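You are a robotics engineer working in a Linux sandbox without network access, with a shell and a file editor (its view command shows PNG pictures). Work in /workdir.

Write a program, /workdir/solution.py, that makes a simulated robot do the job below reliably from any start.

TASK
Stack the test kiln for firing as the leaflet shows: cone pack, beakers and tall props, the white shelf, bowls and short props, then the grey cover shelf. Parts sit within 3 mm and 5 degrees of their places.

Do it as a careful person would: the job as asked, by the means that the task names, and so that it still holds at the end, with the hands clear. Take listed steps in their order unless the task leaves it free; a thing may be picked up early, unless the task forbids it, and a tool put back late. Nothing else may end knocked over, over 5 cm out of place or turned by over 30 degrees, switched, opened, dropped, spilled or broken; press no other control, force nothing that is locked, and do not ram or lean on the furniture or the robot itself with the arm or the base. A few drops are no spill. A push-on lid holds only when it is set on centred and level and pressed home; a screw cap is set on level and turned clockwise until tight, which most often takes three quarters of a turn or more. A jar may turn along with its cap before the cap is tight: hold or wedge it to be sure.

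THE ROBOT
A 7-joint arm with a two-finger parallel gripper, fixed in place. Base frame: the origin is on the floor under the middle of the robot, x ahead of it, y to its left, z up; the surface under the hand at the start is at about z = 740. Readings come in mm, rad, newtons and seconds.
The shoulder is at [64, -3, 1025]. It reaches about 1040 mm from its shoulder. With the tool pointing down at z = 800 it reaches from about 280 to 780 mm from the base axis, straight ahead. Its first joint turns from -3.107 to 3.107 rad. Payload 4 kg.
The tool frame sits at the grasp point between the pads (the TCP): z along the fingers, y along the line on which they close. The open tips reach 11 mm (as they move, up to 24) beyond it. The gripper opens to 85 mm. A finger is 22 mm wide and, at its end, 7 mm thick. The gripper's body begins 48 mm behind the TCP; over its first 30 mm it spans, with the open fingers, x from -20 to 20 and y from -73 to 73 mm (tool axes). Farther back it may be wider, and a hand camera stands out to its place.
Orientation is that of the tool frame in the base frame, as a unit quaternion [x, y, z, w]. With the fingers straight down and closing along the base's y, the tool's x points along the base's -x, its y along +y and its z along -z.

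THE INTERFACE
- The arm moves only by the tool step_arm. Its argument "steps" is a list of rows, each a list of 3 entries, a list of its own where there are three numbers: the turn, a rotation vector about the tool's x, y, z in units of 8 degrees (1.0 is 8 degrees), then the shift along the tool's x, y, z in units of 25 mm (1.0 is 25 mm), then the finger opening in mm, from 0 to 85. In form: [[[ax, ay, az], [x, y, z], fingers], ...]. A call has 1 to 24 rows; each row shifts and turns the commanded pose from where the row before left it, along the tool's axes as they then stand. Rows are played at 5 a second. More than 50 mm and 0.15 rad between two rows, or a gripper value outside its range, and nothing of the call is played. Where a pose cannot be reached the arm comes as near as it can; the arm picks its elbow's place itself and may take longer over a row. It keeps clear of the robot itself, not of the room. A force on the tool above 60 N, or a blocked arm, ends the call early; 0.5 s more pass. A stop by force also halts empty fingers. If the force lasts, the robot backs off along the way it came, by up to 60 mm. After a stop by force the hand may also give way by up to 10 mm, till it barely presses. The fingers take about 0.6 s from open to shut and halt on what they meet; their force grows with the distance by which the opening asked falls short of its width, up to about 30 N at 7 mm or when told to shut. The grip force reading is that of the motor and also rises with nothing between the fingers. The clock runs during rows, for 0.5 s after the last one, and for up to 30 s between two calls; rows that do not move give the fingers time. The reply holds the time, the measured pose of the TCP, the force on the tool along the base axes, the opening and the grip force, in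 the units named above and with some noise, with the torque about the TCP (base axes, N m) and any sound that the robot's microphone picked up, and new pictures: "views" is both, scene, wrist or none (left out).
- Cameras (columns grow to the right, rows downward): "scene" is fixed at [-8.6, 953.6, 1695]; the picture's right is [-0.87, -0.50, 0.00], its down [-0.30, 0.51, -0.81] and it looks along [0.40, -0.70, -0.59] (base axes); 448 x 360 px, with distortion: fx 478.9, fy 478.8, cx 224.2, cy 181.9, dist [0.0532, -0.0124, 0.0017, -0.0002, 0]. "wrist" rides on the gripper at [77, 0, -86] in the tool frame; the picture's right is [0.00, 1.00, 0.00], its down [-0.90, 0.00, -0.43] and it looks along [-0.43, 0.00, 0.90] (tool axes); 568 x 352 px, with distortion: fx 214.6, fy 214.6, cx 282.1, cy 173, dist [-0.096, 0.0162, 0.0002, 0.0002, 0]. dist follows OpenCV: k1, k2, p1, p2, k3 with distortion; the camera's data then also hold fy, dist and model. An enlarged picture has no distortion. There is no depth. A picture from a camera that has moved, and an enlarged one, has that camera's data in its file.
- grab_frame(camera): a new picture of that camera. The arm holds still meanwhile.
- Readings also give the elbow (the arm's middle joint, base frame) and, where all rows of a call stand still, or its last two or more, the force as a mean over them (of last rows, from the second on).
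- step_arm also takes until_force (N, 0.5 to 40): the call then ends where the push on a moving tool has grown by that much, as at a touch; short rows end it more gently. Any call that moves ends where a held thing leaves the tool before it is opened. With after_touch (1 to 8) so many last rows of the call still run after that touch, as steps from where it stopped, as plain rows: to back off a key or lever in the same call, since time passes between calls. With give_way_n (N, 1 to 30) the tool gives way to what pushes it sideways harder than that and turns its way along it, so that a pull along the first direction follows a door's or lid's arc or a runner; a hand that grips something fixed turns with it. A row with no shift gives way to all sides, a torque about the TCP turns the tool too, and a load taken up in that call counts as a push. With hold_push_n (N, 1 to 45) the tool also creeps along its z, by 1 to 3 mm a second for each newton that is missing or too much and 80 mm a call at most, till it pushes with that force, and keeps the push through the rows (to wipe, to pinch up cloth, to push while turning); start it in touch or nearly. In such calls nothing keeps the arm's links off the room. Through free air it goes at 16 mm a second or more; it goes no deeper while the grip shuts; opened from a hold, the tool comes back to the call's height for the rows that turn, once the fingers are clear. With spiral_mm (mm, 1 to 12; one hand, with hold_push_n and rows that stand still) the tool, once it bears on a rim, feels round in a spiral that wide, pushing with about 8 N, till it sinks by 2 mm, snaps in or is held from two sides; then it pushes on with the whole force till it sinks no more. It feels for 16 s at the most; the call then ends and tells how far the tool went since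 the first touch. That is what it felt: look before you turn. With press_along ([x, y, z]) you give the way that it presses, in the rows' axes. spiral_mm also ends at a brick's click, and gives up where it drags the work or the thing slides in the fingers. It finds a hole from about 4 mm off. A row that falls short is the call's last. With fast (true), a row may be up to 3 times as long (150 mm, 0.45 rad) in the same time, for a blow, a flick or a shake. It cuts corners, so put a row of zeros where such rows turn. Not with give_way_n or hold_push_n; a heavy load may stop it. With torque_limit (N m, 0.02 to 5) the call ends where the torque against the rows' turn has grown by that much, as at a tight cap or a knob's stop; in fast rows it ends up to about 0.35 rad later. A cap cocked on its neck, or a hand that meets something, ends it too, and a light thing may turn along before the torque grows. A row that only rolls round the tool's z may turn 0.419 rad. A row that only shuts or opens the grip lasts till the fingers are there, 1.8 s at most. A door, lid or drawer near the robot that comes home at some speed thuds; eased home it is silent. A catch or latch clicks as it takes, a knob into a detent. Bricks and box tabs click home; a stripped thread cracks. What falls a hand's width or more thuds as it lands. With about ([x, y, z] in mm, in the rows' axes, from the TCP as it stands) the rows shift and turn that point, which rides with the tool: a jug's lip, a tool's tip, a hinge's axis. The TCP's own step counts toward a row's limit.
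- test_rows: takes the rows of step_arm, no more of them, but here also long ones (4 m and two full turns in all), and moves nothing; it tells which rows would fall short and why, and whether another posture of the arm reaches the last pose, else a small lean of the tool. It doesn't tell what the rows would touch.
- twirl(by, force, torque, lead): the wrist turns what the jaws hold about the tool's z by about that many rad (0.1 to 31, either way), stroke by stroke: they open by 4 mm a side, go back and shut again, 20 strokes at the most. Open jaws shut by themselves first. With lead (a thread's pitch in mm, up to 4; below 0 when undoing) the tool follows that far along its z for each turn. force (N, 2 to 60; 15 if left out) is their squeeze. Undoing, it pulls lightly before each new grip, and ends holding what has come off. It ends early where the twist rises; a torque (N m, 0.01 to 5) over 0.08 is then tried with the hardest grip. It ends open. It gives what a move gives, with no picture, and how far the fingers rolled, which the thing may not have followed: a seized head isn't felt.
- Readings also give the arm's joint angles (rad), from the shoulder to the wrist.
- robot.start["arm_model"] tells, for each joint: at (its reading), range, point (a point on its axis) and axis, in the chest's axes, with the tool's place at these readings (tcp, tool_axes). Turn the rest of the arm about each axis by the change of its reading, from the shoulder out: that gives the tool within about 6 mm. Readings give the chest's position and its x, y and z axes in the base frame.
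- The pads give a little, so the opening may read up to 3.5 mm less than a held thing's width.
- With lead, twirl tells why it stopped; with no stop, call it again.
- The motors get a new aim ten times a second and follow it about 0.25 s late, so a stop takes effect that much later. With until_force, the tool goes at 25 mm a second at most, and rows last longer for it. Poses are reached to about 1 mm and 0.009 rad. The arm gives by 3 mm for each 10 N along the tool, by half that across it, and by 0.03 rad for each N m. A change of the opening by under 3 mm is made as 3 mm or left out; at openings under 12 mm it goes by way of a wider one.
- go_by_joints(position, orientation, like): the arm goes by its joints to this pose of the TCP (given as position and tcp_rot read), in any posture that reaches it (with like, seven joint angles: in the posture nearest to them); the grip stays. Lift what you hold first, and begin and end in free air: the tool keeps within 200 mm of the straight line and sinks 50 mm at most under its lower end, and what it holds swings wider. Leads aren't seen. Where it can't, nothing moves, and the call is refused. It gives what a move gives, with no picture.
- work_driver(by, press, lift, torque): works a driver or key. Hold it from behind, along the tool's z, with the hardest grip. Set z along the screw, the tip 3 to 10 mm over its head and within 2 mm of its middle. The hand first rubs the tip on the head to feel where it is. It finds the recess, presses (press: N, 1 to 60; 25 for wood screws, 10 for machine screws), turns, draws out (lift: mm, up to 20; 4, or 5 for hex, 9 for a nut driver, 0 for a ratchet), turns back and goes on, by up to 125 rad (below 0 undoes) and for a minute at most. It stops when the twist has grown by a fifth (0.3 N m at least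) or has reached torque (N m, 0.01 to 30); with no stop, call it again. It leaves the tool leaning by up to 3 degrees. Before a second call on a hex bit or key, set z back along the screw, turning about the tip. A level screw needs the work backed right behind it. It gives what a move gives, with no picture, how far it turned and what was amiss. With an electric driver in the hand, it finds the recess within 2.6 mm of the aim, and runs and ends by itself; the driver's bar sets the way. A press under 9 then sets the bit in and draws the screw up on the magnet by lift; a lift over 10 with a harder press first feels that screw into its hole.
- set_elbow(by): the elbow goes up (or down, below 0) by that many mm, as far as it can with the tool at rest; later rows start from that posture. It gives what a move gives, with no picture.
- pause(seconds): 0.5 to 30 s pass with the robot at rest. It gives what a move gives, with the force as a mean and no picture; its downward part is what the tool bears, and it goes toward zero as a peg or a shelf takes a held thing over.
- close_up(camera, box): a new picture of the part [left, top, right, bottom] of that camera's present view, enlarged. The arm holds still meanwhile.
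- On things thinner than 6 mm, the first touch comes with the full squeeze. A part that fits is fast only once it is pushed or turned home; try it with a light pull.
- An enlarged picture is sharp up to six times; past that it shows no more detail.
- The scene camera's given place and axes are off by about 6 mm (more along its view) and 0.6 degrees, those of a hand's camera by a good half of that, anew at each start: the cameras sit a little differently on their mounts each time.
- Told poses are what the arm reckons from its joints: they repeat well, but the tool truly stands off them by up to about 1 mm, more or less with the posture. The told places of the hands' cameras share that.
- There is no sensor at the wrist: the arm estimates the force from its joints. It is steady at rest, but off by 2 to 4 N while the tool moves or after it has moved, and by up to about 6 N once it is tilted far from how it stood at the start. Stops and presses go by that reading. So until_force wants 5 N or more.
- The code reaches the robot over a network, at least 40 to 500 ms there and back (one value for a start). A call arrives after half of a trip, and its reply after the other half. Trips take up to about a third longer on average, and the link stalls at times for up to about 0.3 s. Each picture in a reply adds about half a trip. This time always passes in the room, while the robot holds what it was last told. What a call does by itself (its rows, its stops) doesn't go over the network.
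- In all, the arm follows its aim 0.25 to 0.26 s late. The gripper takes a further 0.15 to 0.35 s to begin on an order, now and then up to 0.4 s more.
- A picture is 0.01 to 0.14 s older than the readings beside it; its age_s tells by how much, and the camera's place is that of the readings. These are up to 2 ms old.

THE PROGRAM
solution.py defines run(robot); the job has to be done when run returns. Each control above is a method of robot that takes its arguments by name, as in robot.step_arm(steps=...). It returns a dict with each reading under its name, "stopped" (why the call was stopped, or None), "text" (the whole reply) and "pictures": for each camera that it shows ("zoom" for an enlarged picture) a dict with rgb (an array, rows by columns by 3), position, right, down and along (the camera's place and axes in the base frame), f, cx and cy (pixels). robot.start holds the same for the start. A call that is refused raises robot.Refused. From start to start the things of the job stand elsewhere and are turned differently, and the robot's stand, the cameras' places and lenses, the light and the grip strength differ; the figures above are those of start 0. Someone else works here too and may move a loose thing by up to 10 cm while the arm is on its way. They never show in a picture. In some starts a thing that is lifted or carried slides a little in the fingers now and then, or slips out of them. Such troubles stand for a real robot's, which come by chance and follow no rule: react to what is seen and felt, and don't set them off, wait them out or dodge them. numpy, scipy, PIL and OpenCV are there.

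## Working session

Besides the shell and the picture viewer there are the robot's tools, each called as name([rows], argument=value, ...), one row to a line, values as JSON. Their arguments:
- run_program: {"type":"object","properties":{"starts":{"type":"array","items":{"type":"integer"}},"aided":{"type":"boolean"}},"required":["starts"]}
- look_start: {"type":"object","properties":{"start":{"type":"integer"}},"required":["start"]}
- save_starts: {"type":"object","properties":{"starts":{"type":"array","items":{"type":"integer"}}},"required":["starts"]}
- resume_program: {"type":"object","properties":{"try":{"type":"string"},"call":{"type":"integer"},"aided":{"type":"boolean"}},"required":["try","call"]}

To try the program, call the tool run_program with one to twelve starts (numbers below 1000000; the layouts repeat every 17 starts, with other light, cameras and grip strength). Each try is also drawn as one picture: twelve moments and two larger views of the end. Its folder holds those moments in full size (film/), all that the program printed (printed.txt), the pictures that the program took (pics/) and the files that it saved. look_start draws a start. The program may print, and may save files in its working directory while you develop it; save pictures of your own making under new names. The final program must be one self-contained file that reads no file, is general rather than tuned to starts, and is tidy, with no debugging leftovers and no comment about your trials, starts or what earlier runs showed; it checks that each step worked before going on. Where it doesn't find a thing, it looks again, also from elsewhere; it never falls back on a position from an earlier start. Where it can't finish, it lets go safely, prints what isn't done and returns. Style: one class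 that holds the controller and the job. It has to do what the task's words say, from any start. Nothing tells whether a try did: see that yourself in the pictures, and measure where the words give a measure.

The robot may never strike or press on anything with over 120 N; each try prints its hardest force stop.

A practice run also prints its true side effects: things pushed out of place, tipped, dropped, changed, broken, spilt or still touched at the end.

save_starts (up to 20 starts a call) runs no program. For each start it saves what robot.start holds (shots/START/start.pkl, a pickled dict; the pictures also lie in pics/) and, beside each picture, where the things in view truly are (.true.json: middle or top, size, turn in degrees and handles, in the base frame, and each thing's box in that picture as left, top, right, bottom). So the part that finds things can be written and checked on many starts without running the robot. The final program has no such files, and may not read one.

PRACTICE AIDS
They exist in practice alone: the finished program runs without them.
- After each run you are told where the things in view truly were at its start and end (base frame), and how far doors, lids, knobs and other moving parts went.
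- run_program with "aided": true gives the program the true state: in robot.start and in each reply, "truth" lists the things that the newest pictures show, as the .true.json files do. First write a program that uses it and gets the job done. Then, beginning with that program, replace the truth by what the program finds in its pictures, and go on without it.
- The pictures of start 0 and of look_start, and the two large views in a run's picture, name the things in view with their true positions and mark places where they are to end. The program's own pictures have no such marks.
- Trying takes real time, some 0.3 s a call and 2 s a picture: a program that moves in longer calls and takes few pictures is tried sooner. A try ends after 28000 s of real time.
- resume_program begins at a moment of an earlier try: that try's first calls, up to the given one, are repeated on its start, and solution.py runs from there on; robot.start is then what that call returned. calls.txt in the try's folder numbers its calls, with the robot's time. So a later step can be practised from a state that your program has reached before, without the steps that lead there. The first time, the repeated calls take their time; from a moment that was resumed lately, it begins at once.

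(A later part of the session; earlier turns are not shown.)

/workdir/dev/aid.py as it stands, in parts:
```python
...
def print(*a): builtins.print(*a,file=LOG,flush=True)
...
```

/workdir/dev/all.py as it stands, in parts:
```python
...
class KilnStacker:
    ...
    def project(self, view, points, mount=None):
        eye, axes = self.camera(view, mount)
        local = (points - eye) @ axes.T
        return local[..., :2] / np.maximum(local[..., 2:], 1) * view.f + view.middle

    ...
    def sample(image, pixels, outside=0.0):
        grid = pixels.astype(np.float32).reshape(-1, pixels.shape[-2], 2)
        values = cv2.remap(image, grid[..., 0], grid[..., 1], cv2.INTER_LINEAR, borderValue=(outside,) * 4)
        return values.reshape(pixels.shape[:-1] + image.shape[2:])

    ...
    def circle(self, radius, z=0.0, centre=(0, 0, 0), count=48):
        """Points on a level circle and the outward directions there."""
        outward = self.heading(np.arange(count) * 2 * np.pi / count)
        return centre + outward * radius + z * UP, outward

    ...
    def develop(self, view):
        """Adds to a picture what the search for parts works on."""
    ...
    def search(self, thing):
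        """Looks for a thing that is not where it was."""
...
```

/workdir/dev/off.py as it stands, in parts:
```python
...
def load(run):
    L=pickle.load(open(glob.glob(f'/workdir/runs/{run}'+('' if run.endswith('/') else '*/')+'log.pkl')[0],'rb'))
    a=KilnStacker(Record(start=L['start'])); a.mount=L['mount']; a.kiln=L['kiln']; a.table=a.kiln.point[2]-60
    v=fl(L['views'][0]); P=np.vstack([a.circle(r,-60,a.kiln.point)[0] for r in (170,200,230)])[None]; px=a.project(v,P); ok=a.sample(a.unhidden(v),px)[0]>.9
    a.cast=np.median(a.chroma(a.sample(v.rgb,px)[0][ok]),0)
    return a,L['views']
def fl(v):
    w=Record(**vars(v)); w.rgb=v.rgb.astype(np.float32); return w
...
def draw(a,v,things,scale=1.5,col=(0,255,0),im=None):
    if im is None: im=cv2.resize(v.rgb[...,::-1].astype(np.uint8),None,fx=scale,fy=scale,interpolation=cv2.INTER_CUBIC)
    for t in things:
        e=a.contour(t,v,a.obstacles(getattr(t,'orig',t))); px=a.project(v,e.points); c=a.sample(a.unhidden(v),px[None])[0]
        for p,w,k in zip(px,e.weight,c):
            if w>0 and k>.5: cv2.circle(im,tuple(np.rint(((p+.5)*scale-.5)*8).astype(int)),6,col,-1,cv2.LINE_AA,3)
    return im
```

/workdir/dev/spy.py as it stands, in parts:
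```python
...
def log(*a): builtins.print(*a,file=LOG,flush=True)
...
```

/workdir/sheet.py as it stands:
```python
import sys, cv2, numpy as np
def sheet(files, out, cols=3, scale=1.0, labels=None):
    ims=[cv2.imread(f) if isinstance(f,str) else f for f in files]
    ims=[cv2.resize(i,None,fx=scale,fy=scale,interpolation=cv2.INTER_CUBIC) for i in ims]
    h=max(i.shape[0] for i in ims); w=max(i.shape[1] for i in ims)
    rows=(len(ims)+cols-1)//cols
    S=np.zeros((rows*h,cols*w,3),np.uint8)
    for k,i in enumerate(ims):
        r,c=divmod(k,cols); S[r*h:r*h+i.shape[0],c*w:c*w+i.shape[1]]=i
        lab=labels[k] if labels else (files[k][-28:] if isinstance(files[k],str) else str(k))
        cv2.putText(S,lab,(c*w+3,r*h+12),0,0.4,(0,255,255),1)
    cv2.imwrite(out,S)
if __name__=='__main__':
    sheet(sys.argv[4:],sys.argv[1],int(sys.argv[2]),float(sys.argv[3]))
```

View /workdir/v/a.png

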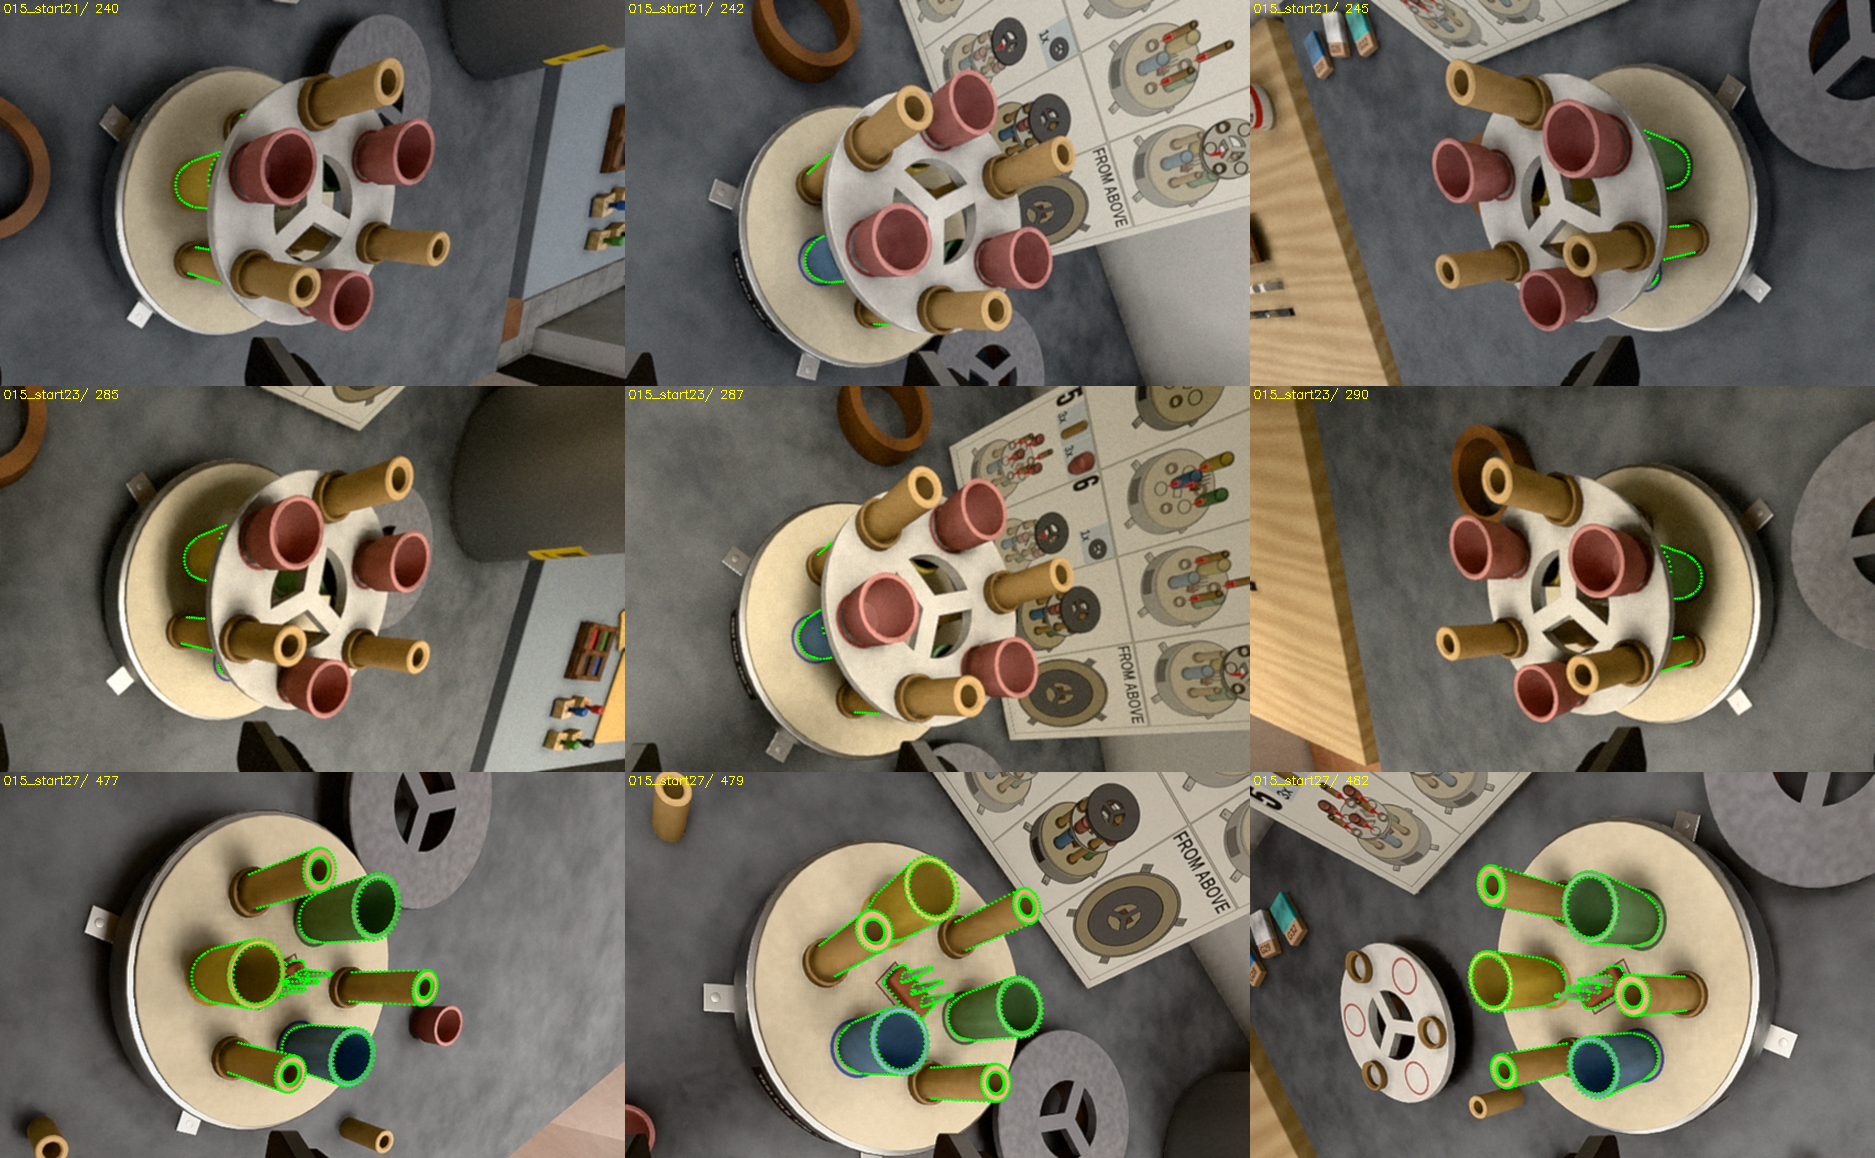

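```bash
cd /workdir; cat > dev/ev.py <<'E'
import sys,glob,pickle,re,numpy as np
from types import SimpleNamespace as Record
NAMES={'tall kiln prop':'tall prop','short kiln prop':'short prop','white kiln shelf':'white shelf','grey cover shelf':'grey shelf','small pink bowl':'bowl'}
for d in sorted(glob.glob(f'/workdir/runs/{sys.argv[1]}*/')):
    txt=open(d+'log.txt').read(); print('==',d.split('/')[-2],txt.count('CARRY'),'carries',open(d+'printed.txt').read().strip().split('\n')[-1][:60],txt.strip().split('\n')[-1][:20])
    for l in txt.split('\n'):
        m=re.search(r'(held|update) (\w+) (.*) like ([\d.]+)/([\d.]+) moved \[(.*?)\] turned \[(.*?)\]',l)
        if m:
            mv=np.linalg.norm(np.array(m[6].split(),float)); tr=np.linalg.norm(np.array(m[7].split(),float)); lk=float(m[4])
            if m[1]=='held' and (mv>3.5 or tr>3 or lk<.6) or m[2] in('approach','carry','inspect') and (lk<.7 or mv>(2.2 if m[2]=='carry' else 5)) or len(sys.argv)>2 and (lk<.65 or mv>3): print(l[:170])
        elif 'left the tool' in l or 'Traceback' in l or 'Error' in l or 'neighbour' in l and float(l.split('like ')[1][:4])<.5 or 'CALL' in l and ('short' in l or 'block' in l or 'reach' in l): print(l[:200])
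E
python3 dev/ev.py 015
```

```text
== 015_start13 16 carries The kiln is stacked. real 382 cpu 18 kiln
  272 held measure_held grey shelf like 0.71/0.0 moved [-0.  -0.5 -3.5] turned [-0.4 -3.3  0.2] | fit-true [-1.6 -0.6 -0.9] tilt 4 yaw -90.0
== 015_start16 15 carries The kiln is stacked. real 460 cpu 17 kiln
== 015_start21 55 carries Not finished: too many tries. Not in place: bowl, short prop real 1086 cpu 46 kil
  587 update inspect green beaker like 0.45/2.0 moved [-0.6  1.3 -1.1] turned [ 0.8 -2.  -1. ] | fit-true [-8.4 -0.1 -8.5] tilt 0 yaw 73.0
  810 update inspect green beaker like 0.37/2.0 moved [-0.7 -0.6  4.7] turned [-5.   5.6  1.1] | fit-true [ 5.2 10.9 -6.9] tilt 0 yaw 73.0
== 015_start22 21 carries The kiln is stacked. real 498 cpu 23 kiln
  41 held measure_held short prop like 0.94/0.0 moved [ -1.1  -0.4 -19.9] turned [-0.2  0.2 -0.3] | fit-true [-1.   0.   0.9] tilt 0 yaw -79.0
  129 neighbour yellow beaker [ 672.1 -223.5  800.3] like 0.24/1.00 | fit-true [-29.9   9.5   0.3] tilt 0 yaw -41.0
== 015_start23 17 carries Not finished: not found: green beaker. Not in place: blue be real 422 cpu 24 kiln
  166 held measure_held bowl like 0.51/0.0 moved [-0.8 -0.2 -1.1] turned [-0.7  0.5 -0. ] | fit-true [-0.3  1.2 -1.5] tilt 2 yaw 56.0
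  180 held measure_held bowl like 0.52/0.0 moved [-1.5  0.4 -0.9] turned [ 0.1  0.3 -0.1] | fit-true [-0.2  0.1 -1.5] tilt 0 yaw -20.0
  194 held measure_held bowl like 0.51/0.0 moved [-0.5 -0.1 -1.2] turned [-0.3  0.3 -0. ] | fit-true [ 0.4  0.3 -1.1] tilt 1 yaw 99.0
== 015_start25 44 carries Not finished: too many tries. Not in place: grey shelf. real 1368 cpu 108 ki
  318 update approach bowl like 0.84/1.0 moved [-0.4 -6.3  0. ] turned [0. 0. 0.] | fit-true [ 0.8  0.1 -0.3] tilt 0 yaw -118.0
  337 update inspect bowl like 0.73/2.0 moved [-5.4  1.3 -2.1] turned [ 6.8 -1.8 -1.3] | fit-true [ 1.1 -0.7  4.7] tilt 0 yaw -163.0
  341 update approach bowl like 0.56/1.0 moved [-0.1  1.8  0. ] turned [ 0.   0.  -0.2] | fit-true [1.1 1.1 4.7] tilt 0 yaw -163.0
  543 update inspect green beaker like 0.39/2.0 moved [-0.9 -1.5  5.6] turned [-8.  -1.4  1.2] | fit-true [ 4.2 12.  -5.8] tilt 0 yaw -58.0
  731 update approach bowl like 0.84/1.0 moved [-0.7 -6.8  0. ] turned [0. 0. 0.] | fit-true [ 0.4  0.1 -0.3] tilt 0 yaw 177.0
  1097 update approach short prop like 0.92/0.9 moved [0.1 5.5 0. ] turned [0. 0. 0.] | fit-true [-0.4  0.8 -0.3] tilt 0 yaw -174.0
  1118 update approach bowl like 0.84/1.0 moved [-0.7 -5.4  0. ] turned [0. 0. 0.] | fit-true [ 0.2  0.7 -0.3] tilt 0 yaw 178.0
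== 015_start26 55 carries Not finished: too many tries. Not in place: bowl, bowl, bowl real 1116 cpu 55 kil
  286 held measure_held short prop like 0.84/0.0 moved [-0.5  0.1 -3.7] turned [0.2 0.4 0. ] | fit-true [-1.8 -0.9 -0.3] tilt 1 yaw -176.0
  365 update inspect green beaker like 0.91/2.0 moved [-2.1 -8.3  2.5] turned [2.1 0.7 0. ] | fit-true [-2.   0.4  2.7] tilt 0 yaw 53.0
  384 update carry green beaker like 0.59/1.0 moved [-0.3  0.1  0. ] turned [ 0.   0.  -3.1] | fit-true [ 2.8 -1.8  1.8] tilt 87 yaw -89.0
  399 update approach green beaker like 0.37/1.0 moved [-0.2 -2.7  0. ] turned [0. 0. 0.] | fit-true [11.3 -1.9  9.2] tilt 87 yaw -89.0
  420 held measure_held green beaker like 0.94/0.0 moved [-2.9  2.   0.8] turned [1.9 1.9 0.4] | fit-true [-1.2  0.8  0.2] tilt 3 yaw 63.0
  653 update inspect green beaker like 0.44/2.0 moved [-4.  -9.1  1.1] turned [-1.1 -2.   2.7] | fit-true [-2.8  4.6 -6.3] tilt 0 yaw 112.0
  692 held measure_held bowl like 0.88/0.0 moved [-1.2 -0.3  3.8] turned [0.  0.6 0. ] | fit-true [-2.  -0.3 -0.7] tilt 1 yaw 144.0
  878 update inspect green beaker like 0.43/2.0 moved [-3.9 -9.   0.1] turned [0.2 3.3 2.9] | fit-true [-2.8  5.  -7.3] tilt 0 yaw 112.0
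== 015_start27 37 carries Not finished: not found: green beaker. Not in place: green b real 909 cpu 48 kiln
   CALL 71 step_arm 146.2 stopped in row 7: the held thing left the tool; the commanded pose is now the measured one ['heard: thud'] [537.6, 27.3, 933.7] [0.202, 0.508, 0.227, 1.569, -0.124, 1.086, 0.
  99 held measure_held yellow beaker like 0.92/0.0 moved [ 0.7  1.9 -2.5] turned [ 3.  -2.5 -0.7] | fit-true [-0.2  0.3  0.7] tilt 84 yaw -39.0
  103 update carry yellow beaker like 0.93/1.0 moved [-1.5  3.3  0. ] turned [ 0.  -0.   0.4] | fit-true [0.8 1.6 2.2] tilt 87 yaw -42.0
  134 held measure_held yellow beaker like 0.93/0.0 moved [ -0.9   1.2 -11.6] turned [ 0.5  1.1 -0. ] | fit-true [-0.4  0.6  0. ] tilt 1 yaw -144.0
  148 held measure_held green beaker like 0.86/0.0 moved [ -0.6   2.4 -12.5] turned [ 0.8 -0.3 -0.1] | fit-true [-0.4  1.7  0.8] tilt 0 yaw -78.0
  297 held measure_held short prop like 0.87/0.0 moved [  1.3   0.1 -21. ] turned [ 0.  -0.3  0. ] | fit-true [-0.5  1.1  0. ] tilt 0 yaw 109.0
  423 update approach green beaker like 0.81/1.0 moved [-4.5 -5.6  0. ] turned [0. 0. 0.] | fit-true [0.5 1.4 0.6] tilt 0 yaw -78.0
  442 update inspect blue beaker like 0.37/2.0 moved [-8.9  0.2  6. ] turned [1.3 0.3 1.6] | fit-true [ 3.6  3.1 -0.6] tilt 0 yaw -138.0
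  591 held measure_held short prop like 0.84/0.0 moved [  0.9   0.6 -15.7] turned [ 0.2 -0.6  0. ] | fit-true [-0.   0.9  0.4] tilt 0 yaw 128.0
  626 held measure_held grey shelf like 0.77/0.0 moved [-1.3  3.2  6.3] turned [-0.4 -0.2  0.1] | fit-true [ 0.3  1.5 -0.6] tilt 1 yaw -90.0
== 015_start28 54 carries Not finished: too many tries. Not in place: bowl, short prop real 1276 cpu 54 kil
  100 held measure_held tall prop like 0.80/0.0 moved [ 6.5 -1.   0.3] turned [-1.3 -5.7 -0. ] | fit-true [ 3.5 -0.1  0.6] tilt 0 yaw -45.0
  105 held measure_held tall prop like 0.78/0.0 moved [ 7.1 -0.9  2.3] turned [-0.6 -3.8  0. ] | fit-true [ 8.5 -1.1  2.7] tilt 8 yaw -46.0
  110 held measure_held tall prop like 0.72/0.0 moved [ 4.3 -1.7 -3. ] turned [-1.1 -3.6 -0.1] | fit-true [10.7 -1.8 -2.1] tilt 14 yaw -46.0
   CALL 115 step_arm 208.2  ['out of reach, approached as far as the arm can: row 10 (row 10: joint 4 at its end (1 is at the shoulder); short by 10.0 mm and 0.0 rad)'] [759.0, -83.4, 860.7] [-0.127, 
   CALL 116 step_arm 211.2  ['out of reach, approached as far as the arm can: row 8 (row 8: joint 4 at its end (1 is at the shoulder); short by 14.0 mm and 0.0 rad)'] [758.8, -83.5, 860.5] [-0.126, 1.
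   CALL 119 step_arm 221.9  ['out of reach, approached as far as the arm can: row 15 (row 15: joint 4 at its end (1 is at the shoulder); short by 10.0 mm and 0.0 rad)'] [761.8, -84.1, 858.2] [-0.124, 
  139 update approach tall prop like 0.94/0.9 moved [-1.6 -5.7  0. ] turned [0. 0. 0.] | fit-true [-0.4 -0.8 -3.8] tilt 0 yaw -46.0
  411 update inspect blue beaker like 0.35/2.0 moved [-4.7  1.7  1.7] turned [ 3.4 -1.6 -0.2] | fit-true [ 8.7  2.4 -4. ] tilt 0 yaw -118.0
  659 update inspect blue beaker like 0.35/2.0 moved [-6.7  2.7  0.2] turned [-1.7  0.   0.3] | fit-true [ 7.7  5.2 -7.4] tilt 0 yaw -119.0
  892 update inspect blue beaker like 0.38/2.0 moved [-5.6  1.5  1.8] turned [ 5.4  2.4 -0.1] | fit-true [ 8.6  2.6 -5.4] tilt 0 yaw -119.0
== 015_start29 17 carries The kiln is stacked. real 387 cpu 19 kiln
  290 held measure_held grey shelf like 0.58/0.0 moved [-0.4  0.6 -0.2] turned [ 0.6  1.5 -0.4] | fit-true [ 0.4  1.  -0.2] tilt 0 yaw -90.0
== 015_start31 52 carries Not finished: too many tries. Not in place: green beaker, wh real 1235 cpu 88 kil
  166 held measure_held bowl like 0.54/0.0 moved [-1.1  0.5 -3.2] turned [ 0.1  0.9 -0. ] | fit-true [-2.1  0.2 -2.8] tilt 0 yaw 127.0
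  180 held measure_held bowl like 0.57/0.0 moved [-0.8  0.6 -0.6] turned [ 0.6  0.4 -0. ] | fit-true [-2.3  0.6 -3.3] tilt 1 yaw -49.0
  194 held measure_held bowl like 0.53/0.0 moved [-0.5  0.5 -1.5] turned [ 0.3  0.5 -0. ] | fit-true [-1.5  0.3 -2.9] tilt 0 yaw -176.0
  328 held measure_held bowl like 0.59/0.0 moved [-1.7  0.9 -1.2] turned [ 0.8  1.5 -0. ] | fit-true [-2.   1.2 -3.5] tilt 1 yaw -79.0
  357 held measure_held bowl like 0.59/0.0 moved [-0.6  0.8 -0.9] turned [ 0.2  0.4 -0. ] | fit-true [-2.2 -0.1 -2.6] tilt 1 yaw 147.0
  394 update inspect green beaker like 0.03/0.2 moved [-0.5 -4.5  3.9] turned [1.9 0.  0.6] | fit-true [ 246.1 -367.7  -65.4] tilt 0 yaw 66.0
  458 held measure_held bowl like 0.56/0.0 moved [3.  0.1 1. ] turned [-0.  -5.2 -0. ] | fit-true [-0.4  0.8 -1.3] tilt 1 yaw -62.0
  474 held measure_held bowl like 0.56/0.0 moved [-1.8  0.8 -0.7] turned [ 0.1  0.2 -0.1] | fit-true [-1.9  0.2 -3.5] tilt 1 yaw 127.0
  488 held measure_held bowl like 0.53/0.0 moved [-1.4  0.6 -1. ] turned [ 0.4  0.6 -0. ] | fit-true [-1.9  0.7 -2.5] tilt 0 yaw 172.0
  597 update approach bowl like 0.69/1.0 moved [ 0.1 -0.3  0. ] turned [0. 0. 0.] | fit-true [-0.4  0.8 -1.7] tilt 0 yaw -63.0
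  604 held measure_held bowl like 0.58/0.0 moved [-0.9 -0.1 -1.1] turned [-0.1  0.4 -0. ] | fit-true [-2.4  0.5 -2.8] tilt 1 yaw -43.0
  625 update approach bowl like 0.68/1.0 moved [-0.2 -0.1  0. ] turned [0. 0. 0.] | fit-true [-0.9  1.4 -1.7] tilt 0 yaw 127.0
  646 held measure_held white shelf like 0.87/0.0 moved [ 0.5  0.9 -3.7] turned [ 2.7 -4.  -0.1] | fit-true [-0.6  0.6 -2.4] tilt 4 yaw -60.0
  654 update inspect blue beaker like 0.25/2.0 moved [-0.8 -0.1  1.1] turned [0.4 0.2 1.6] | fit-true [11.   3.6 -8. ] tilt 0 yaw -3.0
  663 update inspect green beaker like 0.26/0.2 moved [-1.2 -1.4 -0.5] turned [-1.4  0.4 -0.7] | fit-true [ 279.4 -384.4  -68.9] tilt 0 yaw 66.0
  711 held measure_held bowl like 0.57/0.0 moved [-1.1  0.4 -0.6] turned [ 0.2  0.2 -0. ] | fit-true [-1.7 -0.2 -3.3] tilt 0 yaw -65.0
  725 held measure_held bowl like 0.55/0.0 moved [-1.1  0.3 -1.2] turned [-0.   0.3 -0. ] | fit-true [-1.8  0.2 -3. ] tilt 1 yaw 179.0
  739 held measure_held bowl like 0.51/0.0 moved [-0.6  0.4 -1.3] turned [ 0.3  0.2 -0. ] | fit-true [-2.5  0.3 -3.6] tilt 0 yaw 117.0
  861 held measure_held short prop like 0.71/0.0 moved [ -0.   -0.  -19.9] turned [-0.5 -0.5 -0. ] | fit-true [-1.2  1.  -1.8] tilt 1 yaw -20.0
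  941 update inspect green beaker like 0.01/0.3 moved [-1.8 -2.8  1.8] turned [ 1.   0.9 -1.3] | fit-true [ 256.2 -367.7  -67.8] tilt 0 yaw 66.0
  950 update inspect green beaker like 0.43/0.1 moved [ 2.3 -6.5 -0.2] turned [-0.1  0.1 -0. ] | fit-true [ 290.1 -392.   -69.2] tilt 0 yaw 66.0
== 015_start7 19 carries The kiln is stacked. real 498 cpu 28 kiln
  123 held measure_held tall prop like 0.72/0.0 moved [ 5.7 -0.7 -0.8] turned [-0.5 -5.5 -0.1] | fit-true [ 2.8 -0.4 -0.6] tilt 1 yaw -176.0
  128 held measure_held tall prop like 0.75/0.0 moved [7.  0.4 3.8] turned [ 0.5 -4.  -0.1] | fit-true [7.4 0.1 2.3] tilt 7 yaw -176.0
  133 held measure_held tall prop like 0.80/0.0 moved [ 5.1 -0.2  2.4] turned [-0.1 -2.  -0. ] | fit-true [12.3 -0.5  4.2] tilt 13 yaw -177.0
   CALL 136 step_arm 226.1  ['out of reach, approached as far as the arm can: row 8 (row 8: joint 4 at its end (1 is at the shoulder); short by 15.0 mm and 0.0 rad)'] [777.9, -193.5, 867.2] [-0.278, 1
   CALL 137 step_arm 228.8  ['out of reach, approached as far as the arm can: row 8 (row 8: joint 4 at its end (1 is at the shoulder); short by 16.0 mm and 0.0 rad)'] [777.8, -193.4, 836.5] [-0.267, 1
   CALL 140 step_arm 238.8  ['out of reach, approached as far as the arm can: row 16 (row 16: joint 4 at its end (1 is at the shoulder); short by 16.0 mm and 0.0 rad)'] [775.9, -193.7, 850.6] [-0.267,
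  189 update carry tall prop like 0.93/1.0 moved [1.9 2.8 0. ] turned [-0.  -0.  -0.3] | fit-true [ 1.4 -0.7  1.3] tilt 90 yaw -135.0
```

```bash
cd /workdir; cat > dev/d4.py <<'E'
exec(open('/workdir/dev/off.py').read())
ims=[];lab=[]
for run,ns in (('015_start7/',(123,128,133)),('015_start28/',(100,)),('015_start31/',(166,194)),('015_start23/',(166,)),('015_start29/',(290,)),('015_start27/',(626,))):
  a,V=load(run); a.cast=pickle.load(open(f'/workdir/runs/{run}log.pkl','rb'))['cast']
  for v in V:
    if v.tag=='measure_held' and v.n in ns:
        w=a.develop(fl(v)); t=Record(kind=v.held.kind,point=v.tcp+v.turn@v.held.point,turn=v.turn@v.held.turn)
        ims.append(draw(a,w,[t],scale=1.0)); lab.append(f'{run} {v.n}')
        if t.kind=='bowl':
            px=a.project(w,np.vstack([a.circle(21,32,t.point,8)[0],a.circle(22.5,20,t.point,8)[0][:1]]))[None]; print(run,a.cast,a.sample(w.hue,px).round(),a.sample(w.saturation,px))
sheet(ims,'/workdir/v/a.png',3,1.0,lab)
E
python3 dev/d4.py
```

```text
015_start31/ [-0.02  0.03] [[45. 46. 46. 34. 62. 42. 34. 50. 52.]] [[1.15 1.68 1.33 0.45 0.77 0.15 0.98 1.52 1.2 ]]
015_start31/ [-0.02  0.03] [[53. 51. 47. 40. 42. 34. 44. 48. 51.]] [[1.52 1.64 1.53 0.96 0.91 0.56 1.31 1.45 1.14]]
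015_start23/ [0.02 0.09] [[49. 49. 38. 37. 41. 39. 45. 50. 51.]] [[1.26 1.4  0.77 0.72 0.88 0.78 1.27 1.25 1.1 ]]
```

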